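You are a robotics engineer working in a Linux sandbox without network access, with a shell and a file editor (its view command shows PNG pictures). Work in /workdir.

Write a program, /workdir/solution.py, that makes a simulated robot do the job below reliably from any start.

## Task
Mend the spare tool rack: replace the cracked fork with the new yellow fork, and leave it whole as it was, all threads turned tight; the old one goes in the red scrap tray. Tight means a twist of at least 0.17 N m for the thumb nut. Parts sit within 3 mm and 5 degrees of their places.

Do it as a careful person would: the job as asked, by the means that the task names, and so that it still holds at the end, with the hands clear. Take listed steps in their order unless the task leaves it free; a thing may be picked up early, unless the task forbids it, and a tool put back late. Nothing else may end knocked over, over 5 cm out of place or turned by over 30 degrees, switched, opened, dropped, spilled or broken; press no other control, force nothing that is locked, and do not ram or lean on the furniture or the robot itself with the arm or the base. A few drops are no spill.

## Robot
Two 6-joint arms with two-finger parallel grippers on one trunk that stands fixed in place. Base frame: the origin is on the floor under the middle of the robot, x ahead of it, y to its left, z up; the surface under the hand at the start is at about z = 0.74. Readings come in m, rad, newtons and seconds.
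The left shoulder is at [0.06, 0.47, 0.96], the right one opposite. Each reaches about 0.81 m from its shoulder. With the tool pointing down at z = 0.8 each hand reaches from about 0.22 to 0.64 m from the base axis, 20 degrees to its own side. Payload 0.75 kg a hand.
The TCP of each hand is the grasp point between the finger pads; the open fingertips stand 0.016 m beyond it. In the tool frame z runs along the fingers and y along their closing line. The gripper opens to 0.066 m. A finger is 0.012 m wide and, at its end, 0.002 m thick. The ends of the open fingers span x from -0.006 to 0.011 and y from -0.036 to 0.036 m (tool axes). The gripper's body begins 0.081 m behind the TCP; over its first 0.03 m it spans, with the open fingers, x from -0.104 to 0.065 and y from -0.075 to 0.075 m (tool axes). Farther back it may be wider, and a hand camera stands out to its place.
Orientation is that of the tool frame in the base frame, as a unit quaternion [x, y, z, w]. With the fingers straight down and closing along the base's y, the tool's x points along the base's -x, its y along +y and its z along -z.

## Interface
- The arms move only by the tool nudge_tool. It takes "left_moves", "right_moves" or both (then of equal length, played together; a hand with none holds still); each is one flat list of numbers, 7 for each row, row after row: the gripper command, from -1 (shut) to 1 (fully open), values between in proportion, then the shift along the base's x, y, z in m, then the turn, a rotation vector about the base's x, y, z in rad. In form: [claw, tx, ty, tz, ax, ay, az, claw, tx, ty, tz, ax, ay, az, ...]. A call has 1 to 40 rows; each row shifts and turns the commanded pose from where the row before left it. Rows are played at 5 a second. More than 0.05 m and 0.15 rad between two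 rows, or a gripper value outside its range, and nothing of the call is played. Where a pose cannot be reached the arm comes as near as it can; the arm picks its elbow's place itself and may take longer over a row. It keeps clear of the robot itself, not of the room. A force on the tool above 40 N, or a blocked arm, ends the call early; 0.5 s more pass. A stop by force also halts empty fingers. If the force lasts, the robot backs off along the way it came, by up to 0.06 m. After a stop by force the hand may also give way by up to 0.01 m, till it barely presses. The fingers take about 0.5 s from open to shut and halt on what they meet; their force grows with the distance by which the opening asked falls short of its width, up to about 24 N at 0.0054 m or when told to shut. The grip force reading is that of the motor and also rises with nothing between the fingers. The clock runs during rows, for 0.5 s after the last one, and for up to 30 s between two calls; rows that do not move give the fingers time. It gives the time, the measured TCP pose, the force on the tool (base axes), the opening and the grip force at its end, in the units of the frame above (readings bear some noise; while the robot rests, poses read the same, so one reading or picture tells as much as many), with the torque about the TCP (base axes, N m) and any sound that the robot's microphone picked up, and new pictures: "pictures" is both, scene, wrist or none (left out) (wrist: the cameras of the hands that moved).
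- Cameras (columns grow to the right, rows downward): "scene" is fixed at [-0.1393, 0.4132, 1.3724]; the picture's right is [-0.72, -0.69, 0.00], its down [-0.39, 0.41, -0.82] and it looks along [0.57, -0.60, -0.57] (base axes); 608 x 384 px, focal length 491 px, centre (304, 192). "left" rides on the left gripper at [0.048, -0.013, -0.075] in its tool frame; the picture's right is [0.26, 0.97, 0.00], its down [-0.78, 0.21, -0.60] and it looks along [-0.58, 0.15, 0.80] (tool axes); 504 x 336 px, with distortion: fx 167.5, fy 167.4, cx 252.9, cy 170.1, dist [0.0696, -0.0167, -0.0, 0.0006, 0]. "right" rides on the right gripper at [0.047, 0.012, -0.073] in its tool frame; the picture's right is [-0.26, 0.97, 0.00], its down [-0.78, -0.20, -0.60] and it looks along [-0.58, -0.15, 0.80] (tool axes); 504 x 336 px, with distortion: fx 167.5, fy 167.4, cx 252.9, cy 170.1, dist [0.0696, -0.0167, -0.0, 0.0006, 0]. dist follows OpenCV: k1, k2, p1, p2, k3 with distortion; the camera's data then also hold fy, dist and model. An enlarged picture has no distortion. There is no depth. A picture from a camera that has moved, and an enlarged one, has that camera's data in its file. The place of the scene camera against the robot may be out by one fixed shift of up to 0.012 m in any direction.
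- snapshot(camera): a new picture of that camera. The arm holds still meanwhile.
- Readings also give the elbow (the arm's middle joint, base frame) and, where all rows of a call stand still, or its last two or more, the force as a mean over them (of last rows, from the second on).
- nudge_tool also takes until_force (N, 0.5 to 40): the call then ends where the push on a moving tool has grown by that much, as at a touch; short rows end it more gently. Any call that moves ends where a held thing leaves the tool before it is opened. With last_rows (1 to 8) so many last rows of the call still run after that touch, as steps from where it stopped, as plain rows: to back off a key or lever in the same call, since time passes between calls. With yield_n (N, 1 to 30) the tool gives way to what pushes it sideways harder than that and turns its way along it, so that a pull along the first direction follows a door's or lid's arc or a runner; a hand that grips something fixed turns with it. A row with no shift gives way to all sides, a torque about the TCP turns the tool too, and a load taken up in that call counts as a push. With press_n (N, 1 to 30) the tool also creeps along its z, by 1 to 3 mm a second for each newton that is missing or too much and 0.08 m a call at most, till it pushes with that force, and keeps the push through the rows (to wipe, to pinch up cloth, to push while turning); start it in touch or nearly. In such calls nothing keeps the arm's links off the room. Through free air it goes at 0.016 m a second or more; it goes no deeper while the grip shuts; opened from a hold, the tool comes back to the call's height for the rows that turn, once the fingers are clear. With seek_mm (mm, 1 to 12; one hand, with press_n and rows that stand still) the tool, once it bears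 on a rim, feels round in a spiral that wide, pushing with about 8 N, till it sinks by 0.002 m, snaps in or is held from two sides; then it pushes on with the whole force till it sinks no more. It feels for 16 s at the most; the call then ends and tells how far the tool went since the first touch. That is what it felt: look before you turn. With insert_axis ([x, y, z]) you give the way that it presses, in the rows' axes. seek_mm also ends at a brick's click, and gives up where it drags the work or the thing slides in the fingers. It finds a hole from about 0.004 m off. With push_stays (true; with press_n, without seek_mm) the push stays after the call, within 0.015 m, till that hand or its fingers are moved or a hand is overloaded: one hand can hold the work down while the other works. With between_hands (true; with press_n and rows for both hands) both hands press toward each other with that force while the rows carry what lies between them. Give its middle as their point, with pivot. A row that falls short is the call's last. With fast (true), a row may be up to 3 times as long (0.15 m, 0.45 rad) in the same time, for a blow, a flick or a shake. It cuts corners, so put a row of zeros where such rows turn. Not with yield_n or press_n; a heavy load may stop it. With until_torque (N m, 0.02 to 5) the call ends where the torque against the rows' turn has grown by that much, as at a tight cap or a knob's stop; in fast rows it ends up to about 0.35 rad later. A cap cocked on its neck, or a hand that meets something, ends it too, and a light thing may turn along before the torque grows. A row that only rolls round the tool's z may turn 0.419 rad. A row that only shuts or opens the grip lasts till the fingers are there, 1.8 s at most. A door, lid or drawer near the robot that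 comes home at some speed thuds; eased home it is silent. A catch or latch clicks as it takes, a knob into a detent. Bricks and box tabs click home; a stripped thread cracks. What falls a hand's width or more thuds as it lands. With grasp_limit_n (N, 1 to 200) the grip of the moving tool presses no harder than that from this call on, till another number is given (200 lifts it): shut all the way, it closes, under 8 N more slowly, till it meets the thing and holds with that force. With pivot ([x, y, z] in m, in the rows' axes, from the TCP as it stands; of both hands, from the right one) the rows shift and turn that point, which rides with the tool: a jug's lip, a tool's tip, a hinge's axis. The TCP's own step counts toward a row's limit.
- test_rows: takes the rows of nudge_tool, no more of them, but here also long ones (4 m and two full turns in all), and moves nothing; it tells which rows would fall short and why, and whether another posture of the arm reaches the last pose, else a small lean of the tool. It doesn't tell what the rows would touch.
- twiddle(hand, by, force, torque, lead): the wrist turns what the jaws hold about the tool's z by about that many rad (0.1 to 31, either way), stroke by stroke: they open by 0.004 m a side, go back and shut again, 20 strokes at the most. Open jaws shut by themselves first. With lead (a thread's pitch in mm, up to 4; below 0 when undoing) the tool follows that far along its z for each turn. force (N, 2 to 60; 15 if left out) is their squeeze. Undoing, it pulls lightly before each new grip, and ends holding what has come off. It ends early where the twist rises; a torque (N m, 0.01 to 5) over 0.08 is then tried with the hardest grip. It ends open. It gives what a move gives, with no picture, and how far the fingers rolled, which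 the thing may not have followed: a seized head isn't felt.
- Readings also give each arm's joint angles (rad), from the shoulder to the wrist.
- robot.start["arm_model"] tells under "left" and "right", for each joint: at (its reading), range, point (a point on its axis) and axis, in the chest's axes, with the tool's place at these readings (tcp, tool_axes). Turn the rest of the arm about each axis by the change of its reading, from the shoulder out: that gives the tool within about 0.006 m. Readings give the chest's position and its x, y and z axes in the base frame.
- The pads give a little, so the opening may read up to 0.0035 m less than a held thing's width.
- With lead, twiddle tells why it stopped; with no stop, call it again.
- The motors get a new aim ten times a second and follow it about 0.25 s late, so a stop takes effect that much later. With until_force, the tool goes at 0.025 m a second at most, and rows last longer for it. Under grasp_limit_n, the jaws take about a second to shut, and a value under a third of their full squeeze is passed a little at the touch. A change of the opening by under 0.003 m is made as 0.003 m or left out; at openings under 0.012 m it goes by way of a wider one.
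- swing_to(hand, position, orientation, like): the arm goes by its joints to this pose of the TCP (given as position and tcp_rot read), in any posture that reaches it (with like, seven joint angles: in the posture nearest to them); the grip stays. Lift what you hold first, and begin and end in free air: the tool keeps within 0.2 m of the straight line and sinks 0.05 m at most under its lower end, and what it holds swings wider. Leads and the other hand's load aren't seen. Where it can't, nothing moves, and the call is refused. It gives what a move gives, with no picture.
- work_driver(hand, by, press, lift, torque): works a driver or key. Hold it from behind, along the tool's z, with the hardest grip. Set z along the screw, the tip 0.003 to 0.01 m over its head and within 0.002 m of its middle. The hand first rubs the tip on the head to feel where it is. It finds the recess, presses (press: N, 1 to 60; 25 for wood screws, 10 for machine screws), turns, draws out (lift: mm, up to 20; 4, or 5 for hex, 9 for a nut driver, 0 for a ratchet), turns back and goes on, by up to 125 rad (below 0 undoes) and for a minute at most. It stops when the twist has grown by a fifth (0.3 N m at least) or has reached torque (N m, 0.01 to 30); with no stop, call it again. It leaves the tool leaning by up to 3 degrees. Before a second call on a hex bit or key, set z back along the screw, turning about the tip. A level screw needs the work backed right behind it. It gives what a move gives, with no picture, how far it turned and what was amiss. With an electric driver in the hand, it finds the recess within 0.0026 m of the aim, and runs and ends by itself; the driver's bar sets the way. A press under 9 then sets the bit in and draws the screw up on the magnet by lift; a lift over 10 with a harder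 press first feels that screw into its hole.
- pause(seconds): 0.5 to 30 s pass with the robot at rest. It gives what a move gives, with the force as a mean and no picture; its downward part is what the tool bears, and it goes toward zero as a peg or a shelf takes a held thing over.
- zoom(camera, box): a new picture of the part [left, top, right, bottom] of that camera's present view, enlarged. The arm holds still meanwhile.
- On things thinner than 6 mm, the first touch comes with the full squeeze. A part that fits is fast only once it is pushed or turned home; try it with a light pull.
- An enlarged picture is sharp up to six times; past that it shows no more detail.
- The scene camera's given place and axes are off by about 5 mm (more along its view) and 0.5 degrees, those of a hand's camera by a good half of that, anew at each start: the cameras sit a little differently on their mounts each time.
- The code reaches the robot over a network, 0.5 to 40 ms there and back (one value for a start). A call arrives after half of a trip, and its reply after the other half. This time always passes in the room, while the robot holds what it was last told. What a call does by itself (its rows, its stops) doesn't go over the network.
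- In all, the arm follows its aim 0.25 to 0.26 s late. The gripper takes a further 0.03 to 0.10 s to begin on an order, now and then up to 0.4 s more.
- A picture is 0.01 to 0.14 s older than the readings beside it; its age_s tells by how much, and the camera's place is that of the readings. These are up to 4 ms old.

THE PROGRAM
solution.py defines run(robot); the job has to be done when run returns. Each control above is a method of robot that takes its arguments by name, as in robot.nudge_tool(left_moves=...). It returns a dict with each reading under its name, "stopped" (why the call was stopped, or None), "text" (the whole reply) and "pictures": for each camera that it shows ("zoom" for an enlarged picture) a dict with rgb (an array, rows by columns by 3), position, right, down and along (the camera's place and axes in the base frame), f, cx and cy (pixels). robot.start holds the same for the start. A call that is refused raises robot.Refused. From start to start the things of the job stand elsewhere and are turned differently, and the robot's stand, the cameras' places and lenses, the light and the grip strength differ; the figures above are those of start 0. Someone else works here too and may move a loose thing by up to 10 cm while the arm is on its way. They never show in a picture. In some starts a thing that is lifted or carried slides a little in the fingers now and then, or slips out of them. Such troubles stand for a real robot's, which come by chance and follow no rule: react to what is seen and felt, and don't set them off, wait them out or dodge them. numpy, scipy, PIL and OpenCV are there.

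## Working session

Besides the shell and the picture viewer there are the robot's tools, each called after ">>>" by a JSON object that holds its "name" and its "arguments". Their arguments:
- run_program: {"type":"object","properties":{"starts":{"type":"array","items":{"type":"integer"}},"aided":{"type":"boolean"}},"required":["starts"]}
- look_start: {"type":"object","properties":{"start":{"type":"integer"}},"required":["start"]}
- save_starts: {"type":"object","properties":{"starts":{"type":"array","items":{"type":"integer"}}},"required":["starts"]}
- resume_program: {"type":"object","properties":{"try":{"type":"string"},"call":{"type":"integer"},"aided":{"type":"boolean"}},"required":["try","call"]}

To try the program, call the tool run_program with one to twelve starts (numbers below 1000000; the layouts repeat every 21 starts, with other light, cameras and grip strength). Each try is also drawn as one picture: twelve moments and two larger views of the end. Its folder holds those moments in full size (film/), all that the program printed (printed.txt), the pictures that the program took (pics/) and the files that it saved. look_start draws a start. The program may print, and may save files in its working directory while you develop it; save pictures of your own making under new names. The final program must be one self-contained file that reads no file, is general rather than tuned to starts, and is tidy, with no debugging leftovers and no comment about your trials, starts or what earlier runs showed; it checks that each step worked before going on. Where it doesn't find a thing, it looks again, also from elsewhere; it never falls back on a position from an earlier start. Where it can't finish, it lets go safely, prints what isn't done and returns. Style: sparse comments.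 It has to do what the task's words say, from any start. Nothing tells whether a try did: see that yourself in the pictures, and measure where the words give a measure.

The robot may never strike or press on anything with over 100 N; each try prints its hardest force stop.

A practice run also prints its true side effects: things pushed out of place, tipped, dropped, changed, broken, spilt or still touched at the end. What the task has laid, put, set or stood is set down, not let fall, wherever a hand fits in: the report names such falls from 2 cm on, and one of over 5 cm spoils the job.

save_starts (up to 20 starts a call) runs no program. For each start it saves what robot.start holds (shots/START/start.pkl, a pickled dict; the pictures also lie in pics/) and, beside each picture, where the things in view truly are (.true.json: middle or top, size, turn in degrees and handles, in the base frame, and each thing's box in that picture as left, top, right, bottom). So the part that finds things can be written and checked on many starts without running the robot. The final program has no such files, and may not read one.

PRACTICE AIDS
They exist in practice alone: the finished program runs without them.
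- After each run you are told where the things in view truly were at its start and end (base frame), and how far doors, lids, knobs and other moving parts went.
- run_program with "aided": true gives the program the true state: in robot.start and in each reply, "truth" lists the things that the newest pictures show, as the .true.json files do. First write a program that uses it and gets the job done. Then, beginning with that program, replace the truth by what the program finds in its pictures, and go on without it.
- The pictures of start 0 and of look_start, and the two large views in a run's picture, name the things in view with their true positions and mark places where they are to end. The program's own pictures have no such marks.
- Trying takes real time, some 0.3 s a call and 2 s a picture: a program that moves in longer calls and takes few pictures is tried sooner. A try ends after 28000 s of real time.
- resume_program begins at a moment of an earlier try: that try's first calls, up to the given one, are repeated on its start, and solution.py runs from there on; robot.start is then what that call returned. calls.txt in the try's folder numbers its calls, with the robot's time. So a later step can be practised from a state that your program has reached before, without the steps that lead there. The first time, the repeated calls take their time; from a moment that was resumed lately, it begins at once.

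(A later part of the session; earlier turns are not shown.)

```bash
cd /workdir; wc -l src/*.py; cat src/job.py
```

```text
   150 src/arm.py
    26 src/dbg.py
    41 src/dev.py
   135 src/eye.py
    74 src/find.py
    48 src/head.py
   966 src/job.py
    30 src/kin.py
    11 src/main.py
     6 src/main_dev.py
    20 src/main_tip.py
    26 src/mock.py
    64 src/model.py
    10 src/ovl.py
   107 src/plan.py
    69 src/sim.py
   278 src/vis.py
   328 src/world.py
  2389 total
from world import *

STUD_TOP, THREAD_TOP, LEAD = .028, .0232, .001
# Twist readings (N m) of a nut that runs freely and of a tight one; the wrist's friction adds about 0.05.
FREE, TIGHT = .12, .25
# The fingers settle on the nut's ribs, so it turns by whole notches (degrees).
NOTCH, SIDE_TILT, NUT_OPENING, HOLDER_WEIGHT = 45, 5, .034, 4.5
PROBES = [(0, 0), (0, 0), (1.5, 0), (-1.5, 0), (0, 1.5), (0, -1.5), (3, 0), (-3, 0), (2, 2), (-2, -2), (2, -2), (-2, 2)]


def azimuth_of(T):
    return np.arctan2(-T[0, 1], T[1, 1])


class Job(World):
    def __init__(self, robot):
        super().__init__(robot)
        self.worker = self.helper = None
        self.sides = cycle((0, -1, 1, -1))

    def assign_hands(self):
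        left, right = [self.lever(hand, shift()) for hand in self.hands]
        self.worker = self.hands[0] if left < right - .04 else self.hands[1]
        self.helper = self.other(self.worker)
        for nut in self.nuts:
            nut.stroke = self.plan_strokes(nut)

    def lever(self, hand, T):
        return np.linalg.norm((apply(twist(hand.x[:6]) @ hand.base, hand.shoulder) - T[:3, 3])[:2])

    def free_hands(self, but=None):
        return [hand for hand in (self.worker, self.helper) if self.in_hand(hand) in (None, but)]

    def ease(self, T, grasp, room):
        return room.rate(grasp.hand, [raised(T @ grasp.T, .03), T @ grasp.T], grasp.opening)

    def station_room(self, *skip):
        return self.room(self.worker, self.old, self.new, self.strip, self.holder, *skip, alone=True)

    def rack_options(self, part):
        """The grasps in which the working hand serves the part's place on the rack, the least tilted first."""
        if part in self.nuts:
            return [part.grasp(self.worker, part.stroke[0], a) for a in part.turns]
        room = self.station_room(*self.nuts)
        scores = {t: min(self.ease(part.home, part.grasp(self.worker, t), room), .7) for t in range(12, 44, 2)}
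        if not max(scores.values()):
            raise Trouble(f'the place of the {part.name} is out of reach')
        tilts = [t for t in scores if scores[t] >= max(scores.values())]
        return [part.grasp(self.worker, t, a) for t in tilts[:10:3] for a in part.turns]

    def rooms(self, part, later=False):
        gone = [p for p in self.parts if p.mounted and later and part is self.new]
        return {hand: self.room(hand, part, *gone, alone=self.holder.hand is not self.other(hand)) for hand in self.hands}

    def best_grasp(self, T, options, rooms):
        best = 0., None
        for grasp in options:
            best = max(best, (self.ease(T, grasp, rooms[grasp.hand]), grasp), key=first)
            if best[0] >= 1:
                break
        return best

    def any_grasps(self, part, hands):
        """Ways to take a part off the table, the surest first; a fork may also be taken by one of its arms."""
        tilts = 12, 0, 24, -15, 36, -30, 46, 53
        if part not in (self.old, self.new):
            turns = (0, 180, 90, 270) if part.lie == 1 else part.turns
            return [part.grasp(hand, tilt, a) for tilt in tilts for a in turns for hand in hands]
        leans = [tool((0, 0, 0), a, tilt) for tilt in tilts for a in (0, 180)]
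        arms = [(shift(-.054 + .014 * min(L[0, 2], 0), y, .005) @ L, .013) for L in leans for y in (-.0255, .0255)]
        across = [(shift(x, 0, .0045) @ L, part.width) for L in leans for x in (-.01, -.035, .015)]
        return [Grasp(hand, *way) for way in arms + across for hand in hands]

    def places(self, part):
        """Clear poses on the table for a part, the handiest first, each with how clear it is."""
        things = Room([item for item in self.items(lambda p: p is not part and not p.hold) if item[0] is not TABLE_TOP])
        outline, side = points_of(part.items()), self.worker.sign
        outline = outline[outline[:, 2] < .001]
        centre, wish = (outline.min(0) + outline.max(0)) / 2, np.array([-.17, -.08 * side])
        grid = [np.array([x, y + self.middle]) for x in np.arange(-.205, 0, .02) for y in np.arange(-.24, .32, .02)]
        for place, a in product(sorted(grid, key=lambda p: np.linalg.norm((p - wish) * (2.5, 1))),
                                sorted(range(-180, 180, 20), key=lambda a: abs(a - 30 * side))):
            T = shift(*place, TABLE_Z) @ turn(z=np.radians(a)) @ shift(*-centre)
            P = apply(T, outline)
            clear = min((things.distance(P).min() - .005) / .02, 1)
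            if clear > 0 and P[:, 0].min() > -.235 and P[:, 1].max() < .33 + self.middle:
                yield clear, T

    def free_place(self, part, options=()):
        """A place to put a held part down, where one of the options can take it again."""
        grasp, best = part.hold._replace(T=off_the_table(part.hold.T)), (0., None)
        room, rooms = self.room(grasp.hand, part), self.rooms(part, True)
        for k, (score, T) in enumerate(self.places(part)):
            if score > best[0]:
                score = min(score, self.ease(T, grasp, room))
            if score > best[0] and options:
                score = min(score, self.best_grasp(T, options, rooms)[0])
            best = max(best, (score, T), key=first)
            if best[0] >= max(1 - k / 2000, .5):
                break
        if options and best[0] < .45:
            return self.free_place(part)
        if not best[0]:
            raise Trouble(f'there is no free place for the {part.name}')
        return best[1]

    def sight_rack(self, hand):
        if not (self.look(hand) or self.look(hand, .4)):
            raise Trouble(f'the {hand.name} camera has lost the rack')

    def sight(self, hand, part):
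        """Bring the hand's and the part's poses into agreement with a picture."""
        if part.mounted:
            return self.sight_rack(hand)
        T, share = self.measure(hand, part, LOOSE)
        if share > .6:
            part.T = T
        elif part in (self.tray, *self.nuts) or not self.spot(hand, part, hand.look(FULL)):
            raise Lost(part)

    def inspect(self, part, firm=True):
        """Measure anew how a part lies in the fingers."""
        T, share = self.measure(part.hand, part, IN_HAND, .008, firm)
        seen = share > (.4 if part is self.holder else .5)
        if seen:
            part.hold = part.hold._replace(T=inv(T) @ part.hand.tip)
        return seen

    def approach(self, hand, T, width):
        """Travel to T, or as far back along the fingers as there is room for."""
        room = self.room(hand)
        for ahead in (0, .015, .03, .045):
            if room.rate(hand, [T @ shift(z=ahead)], width) > .3:
                break
        else:
            ahead = 0
        self.travel(hand, T @ shift(z=ahead), width)

    def take(self, part, grasp):
        hand, hover = grasp.hand, part.height + .005 - grasp.T[2, 3]
        self.make_way(hand)
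        for attempt, aside in enumerate((0, 0, 1, -1, 0, 1.8, -1.8)):
            before = part.T
            for back in (.06, .025, 0)[min(attempt, 1):]:
                G = raised(part.T @ grasp.T, hover) @ shift(z=-back)
                if back:
                    self.approach(hand, G, grasp.opening)
                else:
                    hand.settle(G, .001)
                self.sight(hand, part)
                if gap(before, part.T)[0] > .02 or gap(before, part.T)[1] > .2:
                    return False
            G = part.T @ grasp.T @ shift(y=aside * MM)
            hand.sink(raised(G, hover - .001))
            hand.move(G, .003)
            self.note('down', hand, G, part)
            if hand.tip[2, 3] - G[2, 3] < .0035:
                hand.settle(G, .0012, tries=2)
                if abs(hand.grip(0) - grasp.width + .0005) < .003:
                    self.attach(part, grasp)
                    return True
                hand.grip(grasp.opening)
            hand.move(raised(hand.tip, .02), .005)
        raise Trouble(f'the fingers do not get hold of the {part.name}')

    def attach(self, part, grasp):
        miss = inv(grasp.T) @ inv(part.T) @ grasp.hand.tip
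        miss[1, 3] = 0
        part.hold = grasp._replace(T=grasp.T @ miss)

    def lift(self, part):
        hand, start, width, push = part.hand, part.hand.tip, part.hand.width, 0
        top, risen = STUD_TOP + .008 - part.T[2, 3] if part.mounted else .012, 0.
        while risen < top - .005:
            if push > 6:
                raise Trouble(f'the {part.name} is stuck')
            hand.move(raised(start, min(risen + .013, top)), .003 if part.mounted else .006, force=(0, 0, push))
            self.check_hold(hand)
            self.note('lift', hand, start, part)
            if part.mounted and hand.width < width - .0025:
                raise Trouble(f'a finger has slid off the {part.name}')
            before, risen = risen, hand.tip[2, 3] - start[2, 3]
            push += 3 * (risen < before + .003)
        self.inspect(part, part.mounted)
        part.mounted = False
        self.note('held', hand, start, part)

    def aim(self, part, T):
        """The hand's pose that brings a held part to T, pitched as little as its reach demands."""
        for pitch in (0, -2, 2, -4, 4, -7, 7, -10, 10, -15, 15, -22, 22):
            G = off_the_table(T @ part.hold.T) @ turn(y=np.radians(pitch))
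            if all(part.hand.joints(raised(G, h)) is not None for h in (-.004, .03)):
                return G
        raise Trouble(f'the place for the {part.name} is out of reach')

    def lower(self, hand, G, depth):
        """Let the hand down from G by up to depth; True if it comes to rest on something."""
        for drop in np.arange(.004, depth + .008, .004):
            before = hand.tip[2, 3]
            hand.move(raised(G, -drop), .004)
            self.check_hold(hand)
            if hand.tip[2, 3] > max(G[2, 3] - drop + .004, before - .0015):
                return True
        return False

    def release(self, part):
        grasp = part.hold
        grasp.hand.load = 0.
        grasp.hand.relax()
        part.T, part.hold = part.T if part.mounted else part.pose, None
        grasp.hand.grip(grasp.opening)

    def set_down(self, part, T):
        """Put a held part down at T; False if something is in the way."""
        hand, clear = part.hand, .03 if T[2, 3] < TABLE_Z + .001 else .045
        self.make_way(hand)
        self.travel(hand, raised(self.aim(part, T), clear))
        self.inspect(part, False)
        G = self.aim(part, T)
        hand.settle(raised(G, clear - .018), .002)
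        touched = self.lower(hand, raised(G, clear - .018), clear)
        self.note(f'set {touched}', hand, G, part)
        if hand.tip[2, 3] > G[2, 3] + .007:
            hand.move(raised(G, clear), .006)
            return False
        self.release(part)
        part.T = level(part.T, min(T[2, 3], TABLE_Z + .002))
        hand.move(raised(G, clear), .006)
        self.sight(hand, part)
        self.note('lies', hand, G, part)
        return True

    def persist(self, step, *arguments):
        """Repeat a step until it says that it is done, finding again what gets lost on the way."""
        setbacks = 0
        for _ in range(20):
            try:
                if step(*arguments):
                    return
            except Lost as lost:
                print(lost)
                self.recover(lost.part)
            except Gone:
                raise
            except Trouble as trouble:
                setbacks += 1
                if setbacks > 2:
                    raise
                print(trouble)
                self.regroup()
        raise Trouble(f'{step.__name__} fails time and again')

    def recover(self, part):
        if part is self.holder:
            if gap(part.T, part.home)[0] > .05:
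                raise Gone('the tool holder is lost')
            part.T = part.home
            return self.back_off(self.worker)
        near = part.home is not None and np.linalg.norm((part.T - part.home)[:2, 3]) < .03
        part.mounted = False
        if not (near and self.on_studs(part)):
            self.search(self.free_hands() or [self.worker], part)

    def on_studs(self, part):
        """True if a close look shows the part on its studs."""
        part.rest(0)
        hand, last, grasp = self.worker, part.T, self.rack_options(part)[0]
        part.T = part.home
        G = part.grasp(hand, *part.stroke[:2]).T if part in self.nuts else grasp.T
        self.make_way(hand)
        self.travel(hand, shift(*part.home[:2, 3], STUD_TOP + .008) @ G @ shift(z=-.02), OPEN)
        self.sight_rack(hand)
        best = .5, last
        for z in np.linspace(part.home[2, 3], THREAD_TOP, 3) if part in self.nuts else [part.home[2, 3]]:
            part.T = shift(*part.home[:2, 3], z)
            T, share = self.measure(hand, part, ON_STUD, firm=True)
            best = max(best, (share * (abs(T[2, 3] - z) < .003), part.T), key=first)
        part.T, part.mounted = best[1], best[1] is not last
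        return part.mounted

    def back_off(self, hand):
        """Take a hand off the work, leaving there what is not yet free of it."""
        part = self.in_hand(hand)
        if part and part.mounted:
            self.release(part)
        elif not part:
            hand.relax()
            hand.grip(min(hand.width + .012, OPEN))
        hand.move(hand.tip @ shift(z=-.04), .008)

    def regroup(self):
        if self.holder.hand is not self.worker:
            self.back_off(self.worker)
            self.survey(self.worker, 2)
        for part in self.parts:
            if part.hold and part is not self.holder:
                self.park(part)

    def stage(self, part, options):
        """True once the loose part lies where one of the options can take it; else moves it toward such a place."""
        now, later = self.rooms(part), self.rooms(part, True)
        score = self.best_grasp(part.T, options, later)[0]
        if score > .4:
            return True
        goals = [T for clear, T in islice(self.places(part), 0, None, 5)
                 if clear > .5 and self.best_grasp(T, options, later)[0] > .5][:120]
        grasps = self.any_grasps(part, self.free_hands())
        onward = [grasp for grasp in grasps if any(self.ease(T, grasp, now[grasp.hand]) > .5 for T in goals)]
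        other, grasp = self.best_grasp(part.T, onward, now)
        detour = self.best_grasp(part.T, grasps, now)
        if other < min(.4, detour[0] - .1):
            (other, grasp), options = detour, onward
        drag = self.drag_nut if part in self.nuts else self.drag_fork
        if max(score, other) < .25 and part is not self.strip and drag(part):
< truncated lines 335-685 >
..., points_of(self.held(hand))
        if all(room.clearance(hand, q, hand.width, load) > .008 for q in path[len(path) // 4:]):
            return path

    def offer_holder(self):
        """Bring the holder to where the other hand can bear it."""
        hand, helper = self.worker, self.helper
        places = [shift(x, -helper.sign * y, .01) @ turn(z=np.radians(hand.sign * a))
                  for y in np.arange(0, .25, .03) for x in (-.17, -.2) for a in (0, 20, -20, 40, 60)]
        for T in sorted(places, key=lambda T: round(max(self.lever(helper, T), .54), 2)):
            path = self.glide(hand, T)
            if path and self.knob_grasp(T, path[-1])[0] > .7:
                done = hand.follow(path)
                self.check_hold(hand)
                self.inspect(self.holder)
                return done
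        raise Trouble('there is no room to hand the tool holder over')

    def knob_grasp(self, T, worker_at=None):
        hand = self.helper
        room = self.room(hand, self.holder, other_at=worker_at)
        inward = apply(hand.base, hand.shoulder) - T[:3, 3]
        azimuth = np.degrees(np.arctan2(-inward[1], -inward[0]))
        options = [inv(T) @ tool(apply(T, (0, 0, KNOB_Z)), azimuth + a * hand.sign, tilt) @ shift(z=.009)
                   for tilt in (30, 38, 22) for a in (0, 20, -20, 40, -40)]
        return max(((room.rate(hand, [T @ G, T @ G @ shift(z=-.06)], .04), Grasp(hand, G, .0105)) for G in options), key=first)

    def hand_over(self, hand):
        holder, giver = self.holder, self.other(hand)
        if holder.hand is hand:
            return True
        score, grasp = (1, self.low_grasp) if hand is self.worker else self.knob_grasp(holder.pose)
        if not score:
            raise Trouble('the other hand does not reach the tool holder')
        self.travel(hand, holder.pose @ grasp.T @ shift(z=-.06), grasp.opening + .008)
        self.look(hand)
        for back in (.025, 0, 0):
            self.check_hold(giver)
            T, share = self.measure(hand, holder, HANGING)
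            if share > .35:
                holder.hold = holder.hold._replace(T=inv(T) @ giver.tip)
            T = holder.pose
            hand.settle(T @ grasp.T @ shift(z=-back), .0012)
        self.note('true at', hand, T @ grasp.T, holder)
        if not self.grip_holder(grasp):
            return False
        self.note('true gripped', hand, T @ grasp.T, holder)
        hand.load = HOLDER_WEIGHT
        hand.relax()
        self.release(holder)
        holder.T = T
        self.attach(holder, grasp)
        self.meeting = hand.tip
        giver.grip(giver.width + .008)
        giver.move(giver.tip @ shift(z=-.07), .008)
        self.check_hold(hand)
        self.note('true handed', hand, T @ grasp.T, holder)
        return True

    def hold_aside(self):
        hand = self.helper
        room, load = self.room(hand, alone=True), points_of(self.held(hand))
        places = [shift(x, self.middle - hand.sign * y, .02) for y in np.arange(.4, .1, -.02) for x in (-.17, -.2, -.14)]
        for place in sorted(places, key=lambda T: round(max(self.lever(hand, T), .55), 2)):
            T = shift(*(place - self.holder.pose)[:3, 3]) @ hand.tip
            if place[1, 3] < .29 + self.middle and room.rate(hand, [T], hand.width) >= 1 \
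                    and room.distance(apply(T, load)).min() > .02:
                self.travel(hand, T)
                self.note('parked', hand, T, self.holder)
                return True
        raise Trouble('there is no room to hold the tool holder aside')

    def bring_holder(self):
        if self.holder.hand is self.helper:
            self.make_way(self.helper)
            self.travel(self.helper, self.meeting)
        return self.hand_over(self.worker)

    def hang_holder(self):
        """Slide the holder between the fork's prongs until it meets their noses."""
        hand, holder = self.worker, self.holder
        at = lambda x, z=0.: shift(x, 0, .0015 + z) @ holder.hold.T
        if not holder.hold:
            return True
        self.make_way(hand)
        self.inspect(holder, False)
        hand.move(at(-.15, .005), .008)
        self.note('true', hand, at(-.15, .005), holder)
        for z in np.array([0, 0, 0, 0, 1, -1, 0, 1, -1, 2, -2, 3, -3]) * MM:
            hand.settle(at(-.125, z), .002)
            self.check_hold(hand)
            self.sight_rack(hand)
            seen, width = self.inspect(holder), hand.width
            hand.settle(at(-.115, z), .0006)
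            self.note('true before', hand, at(-.115, z), holder)
            for x in (-.106, -.098, -.091, -.086, -.082, -.079):
                if not seen or hand.width < width - .001:
                    break
                hand.move(at(x, z), .004)
                self.check_hold(hand)
                self.note(f'true {x}', hand, at(x, z), holder)
                if holder.pose[0, 3] < x - .003:
                    break
            met = holder.pose[0, 3] > -.089 and self.inspect(holder)
            if met and holder.pose[0, 3] > -.089 and abs(holder.pose[2, 3]) < .004 and holder.pose[2, 2] > .99:
                self.release(holder)
                holder.T = shift(holder.T[0, 3])
                hand.grip(.05)
                hand.move(hand.tip @ shift(z=-.06), .008)
                self.note('true back', hand, hand.tip, holder)
                return True
            hand.move(at(-.125, z), .004)
        raise Trouble('the tool holder does not go between the prongs')

    def push_holder(self):
        """Push the holder past the fork's noses by its flange; where it jams there, lever it past one nose at a time."""
        hand, holder = self.worker, self.holder
        x, force, free, near = holder.T[0, 3] - .006, 0, True, holder.T[0, 3] > -.07
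        side = 0 if near else next(self.sides) * hand.sign
        back, end = (.02, -.07) if side else (FLAT, SEAT_X + .002)
        at = lambda x: tool((x - back, .014 * side, .0105), 0, 58)
        self.travel(hand, at(x) @ shift(z=-.035), .003 if side else .012)
        self.sight_rack(hand)
        hand.settle(at(x), .001)
        while free and force < (4 if x > SEAT_X - .008 else 8) and x < end:
            free = hand.move(at(x + .0025), .003, force=force * hand.base[:3, :3].T @ (1, 0, -.5))
            self.note(f'push {side} {force}', hand, at(x), holder)
            last, x = x, hand.tip[0, 3] + back
            force += 1.5 * (x < last + .001)
        hand.relax()
        holder.T = shift(min(x, SEAT_X))
        hand.move(hand.tip @ shift(z=-.03), .005)

    def holder_yaw(self, hand):
        """How far the holder is turned, by the straight edge that the flat gives to the top of its flange."""
        view = self.close_up(hand, [(HOLDER[1], self.holder.T)], .004)
        r, y = np.meshgrid(np.arange(FLAT - .003, FLAT + .003, .0002), np.linspace(-.009, .009, 37))
        strip, back, edge = np.stack([-r, y, np.full_like(r, .012)], -1), inv(hand.tip @ hand.mount) @ self.holder.T, {}
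        for a in np.arange(-50, 50.1, .5):
            uv = view.project(apply(back @ turn(z=np.radians(a)), strip))
            profile = map_coordinates(view.bright, uv.T[::-1], order=1, mode='nearest').mean(1)
            edge[a] = (profile[:-2] - profile[2:]).max()
        return max(edge, key=edge.get)

    def seat_holder(self):
        """True once the holder is seen in its seat and turned as it was; else pushes it home or turns it."""
        hand, holder = self.worker, self.holder
        room = self.room(hand, holder, alone=True)
        at = lambda tilt, azimuth, back=0.: tool(apply(holder.T, (0, 0, .04)), azimuth, tilt) @ shift(z=.004 - back)
        tilt, azimuth = max(product((25, 32, 40), np.array([15, 30, 0]) * hand.sign), key=lambda way: room.rate(
            hand, [at(way[0], way[1] + a, back) for a in (-15, 15) for back in (0, .05)], .04))
        self.make_way(hand)
        self.travel(hand, at(tilt, azimuth, .05), .04)
        self.sight_holder(hand)
        if holder.T[0, 3] < SEAT_X - .002:
            self.push_holder()
            return False
        yaw = self.holder_yaw(hand)
        self.note(f'true yaw {yaw}', hand, hand.tip, holder)
        holder.mounted = abs(yaw) < 2.2
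        if not holder.mounted:
            half = np.clip(yaw / 2, -15, 15)
            hand.move(at(tilt, azimuth + half, .02), .008)
            hand.settle(at(tilt, azimuth + half))
            hand.grip(0)
            hand.move(at(tilt, azimuth - half), .001)
            hand.relax()
            hand.grip(.04)
            hand.move(at(tilt, azimuth - half, .05), .008)
        return holder.mounted

    def return_holder(self):
        for step in (self.bring_holder, self.hang_holder, self.seat_holder):
            self.persist(step)

    def lay_holder(self):
        """Stand the holder on a clear part of the table and let it over, turning in the fingers, until it lies."""
        hand, holder = self.holder.hand, self.holder
        if not hand:
            return
        things = Room([item for item in self.items(lambda p: not p.hold) if item[0] is not TABLE_TOP])
        room, length = self.room(hand), holder.hold.T[2, 3] + .075
        for x, y, a in product((-.13, -.17, -.21, -.07, -.01), np.arange(-.44, .44, .02) * hand.sign, (60, 90, 30, 0)):
            foot = shift(x, y + self.middle, TABLE_Z) @ turn(z=np.radians(a * hand.sign))
            grips = [apply(foot @ turn(y=-t), (0, 0, length)) for t in np.linspace(0, np.arccos(.024 / length), 16)]
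            arc = [tool(p, a * hand.sign, np.degrees(np.arccos(-hand.tip[2, 2]))) for p in grips]
            axis = np.linspace(foot[:3, 3], grips[-1], 8)
            if things.distance(axis).min() > .03 and (axis[:, :2] > (-.22, -.44)).all() \
                    and axis[:, 1].max() < .31 + self.middle and room.rate(hand, arc[::5], hand.width) > .3:
                self.make_way(hand)
                self.travel(hand, raised(arc[0], .015))
                self.lower(hand, hand.tip, .015)
                hand.load /= 2
                hand.follow(hand.path(arc[1:]))
                self.release(holder)
                holder.T = None
                return hand.move(raised(hand.tip, .06), .01)

    def tray_place(self, grasp, room=None, leans=(0, 12, -12)):
        """Where the cracked fork goes in the tray; if that is far off, it is let down on its near edge first."""
        room = room or self.open_room(grasp.hand, self.old)
        middle = shift(-points_of(self.old.items())[:, 0].mean())
        places = [self.tray.T @ shift(z=.002 + .032 * abs(lean)) @ turn(x=lean) @ turn(z=np.radians(a + b)) @ middle
                  for lean in np.radians(leans) for b in (0, 10, -10) for a in (0, 180)]
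        return max(((min(self.ease(T, grasp, room), .55), T) for T in places), key=first)

    def tray_options(self, hands):
        rooms = {hand: self.room(hand, self.old, alone=True) for hand in hands}
        return [grasp for grasp in self.any_grasps(self.old, hands) if self.tray_place(grasp, rooms[grasp.hand], [0])[0] > .5]

    def scrapped(self):
        if self.old.hold or self.old.T is None or self.tray.T is None:
            return False
        return (abs(apply(inv(self.tray.T) @ self.old.T, OLD_FORK.verts)[:, :2]) < (.079, .061)).all()

    def discard(self):
        old, tray = self.old, self.tray
        if self.scrapped():
            return True
        if not old.hold and not self.fetch(old, self.tray_options(self.free_hands())):
            return False
        hand = old.hand
        score, T = self.tray_place(old.hold)
        if not score:
            self.park(old, self.tray_options(self.hands))
            return False
        self.make_way(hand)
        self.travel(hand, raised(self.aim(old, T), .05))
        T, share = self.measure(hand, tray, LOOSE)
        tray.T = T if share > .6 else tray.T
        if not self.set_down(old, self.tray_place(old.hold)[1]):
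            raise Lost(tray)
        self.sight(hand, tray)
        return self.scrapped()

    def put_away(self):
        """Take the cracked fork to the tray, or else to the table until a hand that reaches the tray is free."""
        if self.old.hold and self.tray_place(self.old.hold)[0] > .5:
            return self.discard()
        return self.park(self.old, self.tray_options(self.hands))

    def prepare(self):
        for hand in self.hands:
            hand.swing(hand.solve(stand_by(hand)))
        for hand in self.hands * 2:
            if hand.name not in self.orange and self.find_rack(hand):
                self.survey(hand, 5)
                self.withdraw(hand)
        if len(self.orange) < 2:
            raise Trouble('the hand cameras do not find the rack with its cracked fork')
        self.assign_hands()
        for part in (self.tray, self.new):
            self.search(self.free_hands(), part)

    def mend(self):
        self.prepare()
        self.persist(self.stage, self.new, self.rack_options(self.new))
        self.persist(self.pull_holder)
        self.persist(self.offer_holder)
        self.persist(self.hand_over, self.helper)
        self.persist(self.hold_aside)
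        for part in (*self.nuts, self.strip, self.old):
            self.persist(self.dismount, part)
        self.persist(self.mount, self.new)
        self.persist(self.mount, self.strip)
        for nut in self.nuts:
            self.persist(self.tighten, nut)
        self.return_holder()
        self.persist(self.discard)
        for hand in self.hands:
            self.withdraw(hand)

    def clear(self, hand):
        part = self.in_hand(hand)
        if part and not part.mounted:
            self.lower(hand, hand.tip, .2)
            self.release(part)
        self.back_off(hand)
        self.withdraw(hand)

    def give_up(self):
        """Put down what is held, the holder into the fork if that is clamped, and take the hands away."""
        loose = [part for part in self.parts if part.hold and not part.mounted]
        steps = [(self.persist, self.park, part) for part in loose if part is not self.holder]
        if self.holder in loose:
            steps += [(self.return_holder,)] * any(nut.tight for nut in self.nuts) + [(self.lay_holder,)]
        for step, *arguments in steps + [(self.clear, hand) for hand in (self.worker, self.helper) if hand]:
            try:
                step(*arguments)
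            except Exception as trouble:
                print(trouble)

    def undone(self):
        states = {'the cracked fork is not in the scrap tray': self.scrapped(),
                  'the new fork is not on the rack': self.new.mounted,
                  'the clamp strip is not in its place': self.strip.mounted,
                  'the thumb nuts are not both tight': all(nut.tight for nut in self.nuts),
                  'the tool holder is not in its seat': self.holder.mounted and self.holder.T[0, 3] > SEAT_X - .003}
        return [what for what, done in states.items() if not done]

    def note(self, *arguments):
        pass
```

```bash
cd /workdir; sed -n 318,520p src/job.py
```

```text
                return True
            raise Trouble(f'the {part.name} lies out of reach')
        if self.take(part, grasp):
            self.lift(part)
            self.park(part, options)
        return False

    def drag_nut(self, nut):
        """Pinch a nut however it lies and draw it along the table into the open; False if it is out of reach."""
        rooms, place = self.rooms(nut), raised(nut.T, .011)[:3, 3]
        way = np.array([-.17, -.1 * self.worker.sign]) - place[:2]
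        pulls = [shift(*way * scale * min(1, .06 / np.linalg.norm(way * scale))) for scale in ((1, 1), (1, .3), (1, 0), (.3, 1))]
        ways = [(hand, tool(place, a * hand.sign, tilt) @ shift(z=depth), pull) for depth in (.003, -.002) for pull in pulls
                for tilt in (36, 46, 54, 24, 12) for a in (0, 8, -8, 16, -16, 30, -30, 50, 70) for hand in self.free_hands()]
        score, hand, T, pull = max(((min(rooms[hand].rate(hand, [T, T @ shift(z=-.03), pull @ T], .04), .5), hand, T, pull)
                                    for hand, T, pull in ways), key=first)
        if score:
            self.make_way(hand)
            self.approach(hand, T @ shift(z=-.05), .04)
            hand.settle(T @ shift(z=-.02), .002)
            hand.settle(T, .0015, tries=3)
            hand.grip(0)
            hand.move(pull @ T, .004)
            hand.grip(.04)
            hand.move(hand.tip @ shift(z=-.03), .006)
            self.search(self.free_hands(), nut)
        return score > 0

    def drag_fork(self, fork):
        """Draw a fork into the open with the shut fingertips, between its arms or on its plate; False if out of reach."""
        rooms, best = self.rooms(fork), (0.,)
        outward = np.copysign(1, -.17 - apply(fork.T, (-.03, 0, 0))[0])
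        pulls = [shift(outward * d * np.cos(a), d * np.sin(a)) for d in (.055, .035) for a in (0, .8, -.8)]
        for x, pull, tilt, a, hand in product((SEAT_X, -.01, .015), pulls, (15, 25, 35, 45),
                                              (0, 25, 50, -25, 80, -45), self.free_hands()):
            T = tool(apply(fork.T, (x, 0, .006)), a * hand.sign, tilt)
            if best[0] < .55 and (x > SEAT_X or fork.T[:3, 0] @ pull[:3, 3] > -.6 * np.linalg.norm(pull[:3, 3])):
                best = max(best, (rooms[hand].rate(hand, [T, raised(T, .03), pull @ T], 0), hand, x, T, pull), key=first)
        if not best[0]:
            return False
        _, hand, x, T, pull = best
        self.make_way(hand)
        self.travel(hand, raised(T, .025) @ shift(z=-.02), .04)
        self.sight(hand, fork)
        point = apply(fork.T, (x, 0, .006))
        if np.linalg.norm(point - T[:3, 3]) < .015:
            T = pose(T[:3, :3], point)
            hand.grip(.003)
            hand.settle(raised(T, .012), .002)
            hand.move(T, .003, force=(0, 0, -3 * (x > SEAT_X)))
            hand.move(pull @ T, .003, force=(0, 0, -3 * (x > SEAT_X)))
            hand.move(raised(hand.tip, .03), .006)
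            self.search(self.free_hands(), fork)
        return True

    def fetch(self, part, options):
        """True once the part is held in one of these grasps; a nut that has tipped over is stood up first."""
        ways = lambda: part.tipping_grasps(self.free_hands(part)) if part.lie else options
        if not part.hold:
            if not (self.stage(part, ways()) and self.take(part, self.best_grasp(part.T, ways(), self.rooms(part))[1])):
                return False
            self.lift(part)
            if part.lie:
                part.tip_up()
                self.park(part, ways())
                self.examine(self.free_hands(), part)
        return bool(part.hold)

    def park(self, part, options=()):
        for _ in range(3):
            if not part.hold or self.set_down(part, self.free_place(part, options)):
                return True
            self.take_stock(part.hand)
        raise Trouble(f'the {part.name} cannot be put down')

    def take_stock(self, hand):
        """Find again all that lies on the table."""
        for part in self.parts:
            if not (part.mounted or part.hold):
                self.search(self.free_hands() or [hand], part)

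    def dismount(self, part):
        """Take a part off the studs and put it aside."""
        if part.mounted and part in self.nuts:
            self.unscrew(part)
        elif part.mounted and self.take(part, self.rack_options(part)[0]):
            self.lift(part)
        if part.mounted:
            return False
        return self.put_away() if part is self.old else self.park(part, self.rack_options(part))

    def put_on(self, part, seat, yaw=0.):
        """Lower a held part over the studs until it rests at the height of its seat."""
        hand, over, misses = part.hand, shift(*part.home[:2, 3], STUD_TOP + .004) @ turn(z=yaw), 0
        self.make_way(hand)
        if gap(hand.tip, self.aim(part, over))[0] > .02:
            self.travel(hand, raised(self.aim(part, over), .02))
            self.look(hand)
        hand.settle(raised(self.aim(part, over), .005), .002)
        for _ in range(20):
            self.sight_rack(hand)
            self.inspect(part)
            G = shift(*np.multiply(PROBES[misses % len(PROBES)], MM)) @ self.aim(part, over)
            hand.sink(G)
            self.note('over', hand, G, part)
            self.lower(hand, G, over[2, 3] - seat + .004)
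            self.note('probe', hand, G, part)
            if part.pose[2, 3] < min(seat + .0035, (seat + STUD_TOP) / 2):
                return
            misses += np.linalg.norm((hand.tip - G)[:2, 3]) < .001
            hand.move(raised(G, .005), .003)
        raise Trouble(f'the {part.name} does not go onto the studs')

    def mount(self, part):
        if part.mounted:
            return True
        if not self.fetch(part, self.rack_options(part)):
            return False
        hand = part.hand
        self.put_on(part, part.home[2, 3], np.pi * (abs(azimuth_of(part.hold.T)) > np.pi / 2))
        self.release(part)
        part.T, part.mounted = part.home, True
        hand.move(raised(hand.tip, STUD_TOP + .008 - hand.tip[2, 3]), .004)
        self.sight_rack(hand)
        T, share = self.measure(hand, part, LOOSE, firm=True)
        self.note('lies', hand, hand.tip, part)
        if share < .4 or gap(T, part.home)[0] > .006:
            raise Lost(part)
        return True

    def plan_strokes(self, nut):
        """Tilt, middle azimuth, half swing and half roll of the stroke that turns this nut by the most notches."""
        hand, room = self.worker, self.station_room(nut)

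        def free(stroke, phase, bend):
            poses = [self.nut_pose(nut, stroke, phase, z) for z in (nut.home[2, 3], STUD_TOP + .003)]
            return room.rate(hand, poses, NUT_OPENING) > .35 and hand.joints(poses[0])[2] > LIMITS[2, 0] + bend

        azimuths = np.arange(-96, 97, 6) + 30 * hand.sign
        for bend in (.28, .18, .07):
            best = 0, None
            for tilt in range(4, 42, 2):
                ok = np.flatnonzero(np.diff([0] + [free((tilt, a, 0, 0), 0, bend) for a in azimuths] + [0])).reshape(-1, 2)
                if not len(ok) or best[0] == 4:
                    continue
                low, high = azimuths[max(ok, key=np.diff) - (0, 1)]
                most = np.degrees(np.arcsin(min(np.sin(np.radians(SIDE_TILT)) / np.sin(np.radians(tilt)), 1)))
                for notches in range(best[0] + 1, 5):
                    swing = min(high - low, notches * NOTCH) / 2
                    plan = tilt, (low + high) / 2, swing, notches * NOTCH / 2 - swing
                    if swing >= 15 and plan[3] <= most and all(free(plan, s, bend) for s in (-1, -.5, .5, 1)):
                        best = notches, plan
            if best[0]:
                return best[1]
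        raise Trouble('a thumb nut is out of reach')

    def nut_pose(self, nut, plan, phase, z=None):
        tilt, azimuth, swing, roll = plan
        z = nut.T[2, 3] if z is None else z
        return shift(*nut.home[:2, 3], z) @ nut.grasp(self.worker, tilt, azimuth + phase * swing).T @ turn(z=-np.radians(phase * roll))

    def sweep(self, nut, plan, start, end, width, step=8., **options):
        n = int(abs(end - start) * (plan[2] + plan[3]) / step) + 1
        poses = [self.nut_pose(nut, plan, s) for s in np.linspace(start, end, n + 1)[1:]]
        return self.worker.follow(self.worker.path(poses), width=width, rest=1, **options)

    def reach_nut(self, nut, plan):
        hand = self.worker
        self.make_way(hand)
        self.travel(hand, self.nut_pose(nut, plan, 0, STUD_TOP + .012) @ shift(z=-.03), NUT_OPENING)
        self.sight(hand, nut)
        hand.settle(self.nut_pose(nut, plan, 0) @ shift(z=-.018), .0015)
        self.sight(hand, nut)
        T, share = self.measure(hand, nut, ON_STUD, firm=True)
        if share < .4:
            raise Lost(nut)
        self.screw(nut, np.clip(nut.T[2, 3], T[2, 3] - .0015, T[2, 3] + .0015))
        hand.settle(self.nut_pose(nut, plan, 0))

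    def screw(self, nut, z):
        nut.T = shift(*nut.home[:2, 3], np.clip(z, nut.home[2, 3], THREAD_TOP))

    def leave_nut(self):
        hand = self.worker
        hand.relax()
        hand.grip(NUT_OPENING)
        hand.move(raised(hand.tip, .025), .006)

    def wind_back(self, nut, plan, start, end):
        """Go back with open fingers; True if the hand ends at the right height."""
        hand, T = self.worker, self.nut_pose(nut, plan, end)
        self.sweep(nut, plan, start, end, NUT_OPENING, 12.)
        hand.settle(T, .0015, tries=3)
        hand.settle(T, .003, tries=4)
        self.note('ready', hand, T, nut)
        return abs(hand.tip[2, 3] - T[2, 3]) < .003

    def turn_nut(self, nut, plan, start, end):
        """Turn the nut with shut fingers; False if the hand is stopped or loses it."""
        done = self.sweep(nut, plan, start, end, 0)
        self.screw(nut, nut.T[2, 3] + round((end - start) * (plan[2] + plan[3]) / NOTCH) * NOTCH / 360 * LEAD)
        self.note('turned', self.worker, self.nut_pose(nut, plan, end), nut)
        return done and self.worker.width > nut.width - .004
```

```bash
cd /workdir; sed -n 520,690p src/job.py
```

```text
        return done and self.worker.width > nut.width - .004

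    def comes_off(self, nut):
        hand, start = self.worker, self.worker.tip
        for height in (.004, .007):
            hand.move(raised(start, height), .005)
            self.note('pulled', hand, start, nut)
            if hand.tip[2, 3] > start[2, 3] + .003:
                return True
        hand.move(start, .005)
        return False

    def unscrew(self, nut):
        """Turn the nut up its stud until a light pull takes it off."""
        hand, plan, phase, nut.tight = self.worker, nut.stroke, 0, False
        self.note(f'plan {plan}', hand, hand.tip, nut)
        self.reach_nut(nut, plan)
        for _ in range(int(9 * 180 / (plan[2] + plan[3]))):
            self.wind_back(nut, plan, phase, -1)
            phase, height = 1, hand.tip[2, 3]
            if not self.turn_nut(nut, plan, -1, 1):
                break
            risen = hand.tip[2, 3] - height
            held = Grasp(hand, inv(raised(nut.T, max(risen, 0))) @ hand.tip, nut.width)
            if risen > .003 or nut.T[2, 3] > THREAD_TOP - .0001 and self.comes_off(nut):
                nut.hold = held
                return self.lift(nut)
        self.leave_nut()

    def start_nut(self, nut):
        if nut.mounted:
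            return True
        if not self.fetch(nut, self.rack_options(nut)):
            return False
        tilt, azimuth, swing, _ = nut.stroke
        phase, plan = min(1, 30 / swing), (tilt, azimuth, swing, 0)
        self.put_on(nut, THREAD_TOP, np.radians(azimuth + phase * swing) - azimuth_of(nut.hold.T))
        self.screw(nut, THREAD_TOP - .002)
        self.turn_nut(nut, plan, phase, -1)
        self.check_hold(self.worker)
        self.screw(nut, THREAD_TOP - (phase + 1) * swing / 360 * LEAD)
        nut.hold, nut.mounted = None, True
        self.leave_nut()
        return True

    def twist_nut(self, nut, plan):
        """One stroke in short steps, cut short once the twist is past its peak; gives that twist and the phase."""
        hand, peak = self.worker, 0.
        phases = np.linspace(1, -1, int(plan[2] / 3) + 1)
        for start, end in zip(phases, phases[1:]):
            holds = self.turn_nut(nut, plan, start, end)
            now = hand.torque @ hand.read[:3, 2] / hand.read[2, 2]
            peak = max(peak, now)
            self.note(f'twist {now:.2f}', hand, self.nut_pose(nut, plan, end), nut)
            drift = np.linalg.norm((hand.tip - self.nut_pose(nut, plan, end))[:2, 3])
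            if not holds or drift > .005 or peak > 1.5 * TIGHT or peak > max(TIGHT, now + .04):
                break
        hand.relax()
        return peak, end

    def tighten(self, nut):
        if not self.start_nut(nut):
            return False
        plan, phase, firm = nut.stroke, 0, 0
        self.reach_nut(nut, plan)
        while nut.T[2, 3] - (plan[2] + plan[3]) / 180 * LEAD > nut.home[2, 3] + .0004:
            self.wind_back(nut, plan, phase, 1)
            if not self.turn_nut(nut, plan, 1, -1):
                self.leave_nut()
                return False
            phase = -1
        # The twist reads true only while the hand swings about the stud without rolling.
        short = plan[0], plan[1], min(plan[2], 24), 0
        phase *= plan[2] / short[2]
        for _ in range(20):
            level_grip = self.wind_back(nut, short, phase, 1)
            peak, phase = self.twist_nut(nut, short)
            self.note('true', self.worker, self.worker.tip, nut)
            firm = firm + (level_grip and peak > TIGHT) if peak > FREE else 0
            if firm == 3 or self.worker.width < nut.width - .004:
                break
        self.leave_nut()
        nut.tight = firm == 3
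        return nut.tight

    def sight_holder(self, hand):
        """Find how far along the fork the holder hangs."""
        holder, best = self.holder, (.4, None)
        self.sight_rack(hand)
        for x in (holder.T[0, 3], SEAT_X, -.066, -.075, -.084):
            if best[0] < .55:
                holder.T = shift(x)
                best = max(best, self.measure(hand, holder, IN_FORK)[::-1], key=first)
        if best[1] is None:
            holder.T = holder.home
            raise Trouble('the tool holder is not seen in the fork')
        holder.T = shift(*best[1][:2, 3])

    def pull_holder(self):
        hand, holder = self.worker, self.holder
        room = self.room(hand, holder, alone=True)
        options = [holder.grasp(hand, tilt, hand.sign * a) for tilt in (59, 52, 66, 45) for a in (25, 20, 30, 10, 0, 40)]
        score, self.low_grasp = max(((room.rate(hand, [holder.T @ g.T, shift(-.09) @ holder.T @ g.T], .045), g)
                                     for g in options), key=first)
        if not score:
            raise Trouble('the tool holder is out of reach')
        self.make_way(hand)
        self.travel(hand, holder.T @ self.low_grasp.T @ shift(z=-.07), .05)
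        self.sight_holder(hand)
        G = holder.T @ self.low_grasp.T
        hand.settle(G @ shift(z=-.025), .002)
        self.sight_rack(hand)
        hand.settle(G)
        if not self.grip_holder(self.low_grasp):
            return False
        self.attach(holder, self.low_grasp)
        G, width, hand.load, holder.mounted = holder.home @ holder.hold.T, hand.width, HOLDER_WEIGHT, True
        for force in (0, 3, 6, 10):
            hand.move(shift(-.03) @ G, .004, force=force * hand.base[:3, :3].T @ (-1, 0, 0))
            self.note(f'pull {force}', hand, G, holder)
            self.check_hold(hand)
            if hand.width < width - .0015:
                break
            if hand.tip[0, 3] < G[0, 3] - .022:
                holder.mounted = False
                hand.move(shift(-.085) @ G, .006)
                self.note('out', hand, G, holder)
                self.check_hold(hand)
                return True
        self.back_off(hand)
        return False

    def grip_holder(self, grasp):
        hand = grasp.hand
        if abs(hand.grip(0) - grasp.width) < .0035:
            return True
        hand.grip(grasp.opening)
        hand.move(hand.tip @ shift(z=-.06), .01)
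        return False

    def glide(self, hand, T):
        """The straight joint path that carries the holder upright to T, or None."""
        path = [hand.joints(G) for G in hand.line(T @ self.holder.hold.T, .008)]
        if any(q is None for q in path) or abs(np.diff([hand.q] + path, axis=0)).max() > .2:
            return None
        room, load = self.room(hand), points_of(self.held(hand))
        if all(room.clearance(hand, q, hand.width, load) > .008 for q in path[len(path) // 4:]):
            return path

    def offer_holder(self):
        """Bring the holder to where the other hand can bear it."""
        hand, helper = self.worker, self.helper
        places = [shift(x, -helper.sign * y, .01) @ turn(z=np.radians(hand.sign * a))
                  for y in np.arange(0, .25, .03) for x in (-.17, -.2) for a in (0, 20, -20, 40, 60)]
        for T in sorted(places, key=lambda T: round(max(self.lever(helper, T), .54), 2)):
            path = self.glide(hand, T)
            if path and self.knob_grasp(T, path[-1])[0] > .7:
                done = hand.follow(path)
                self.check_hold(hand)
                self.inspect(self.holder)
                return done
        raise Trouble('there is no room to hand the tool holder over')

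    def knob_grasp(self, T, worker_at=None):
        hand = self.helper
        room = self.room(hand, self.holder, other_at=worker_at)
        inward = apply(hand.base, hand.shoulder) - T[:3, 3]
        azimuth = np.degrees(np.arctan2(-inward[1], -inward[0]))
        options = [inv(T) @ tool(apply(T, (0, 0, KNOB_Z)), azimuth + a * hand.sign, tilt) @ shift(z=.009)
                   for tilt in (30, 38, 22) for a in (0, 20, -20, 40, -40)]
        return max(((room.rate(hand, [T @ G, T @ G @ shift(z=-.06)], .04), Grasp(hand, G, .0105)) for G in options), key=first)
```

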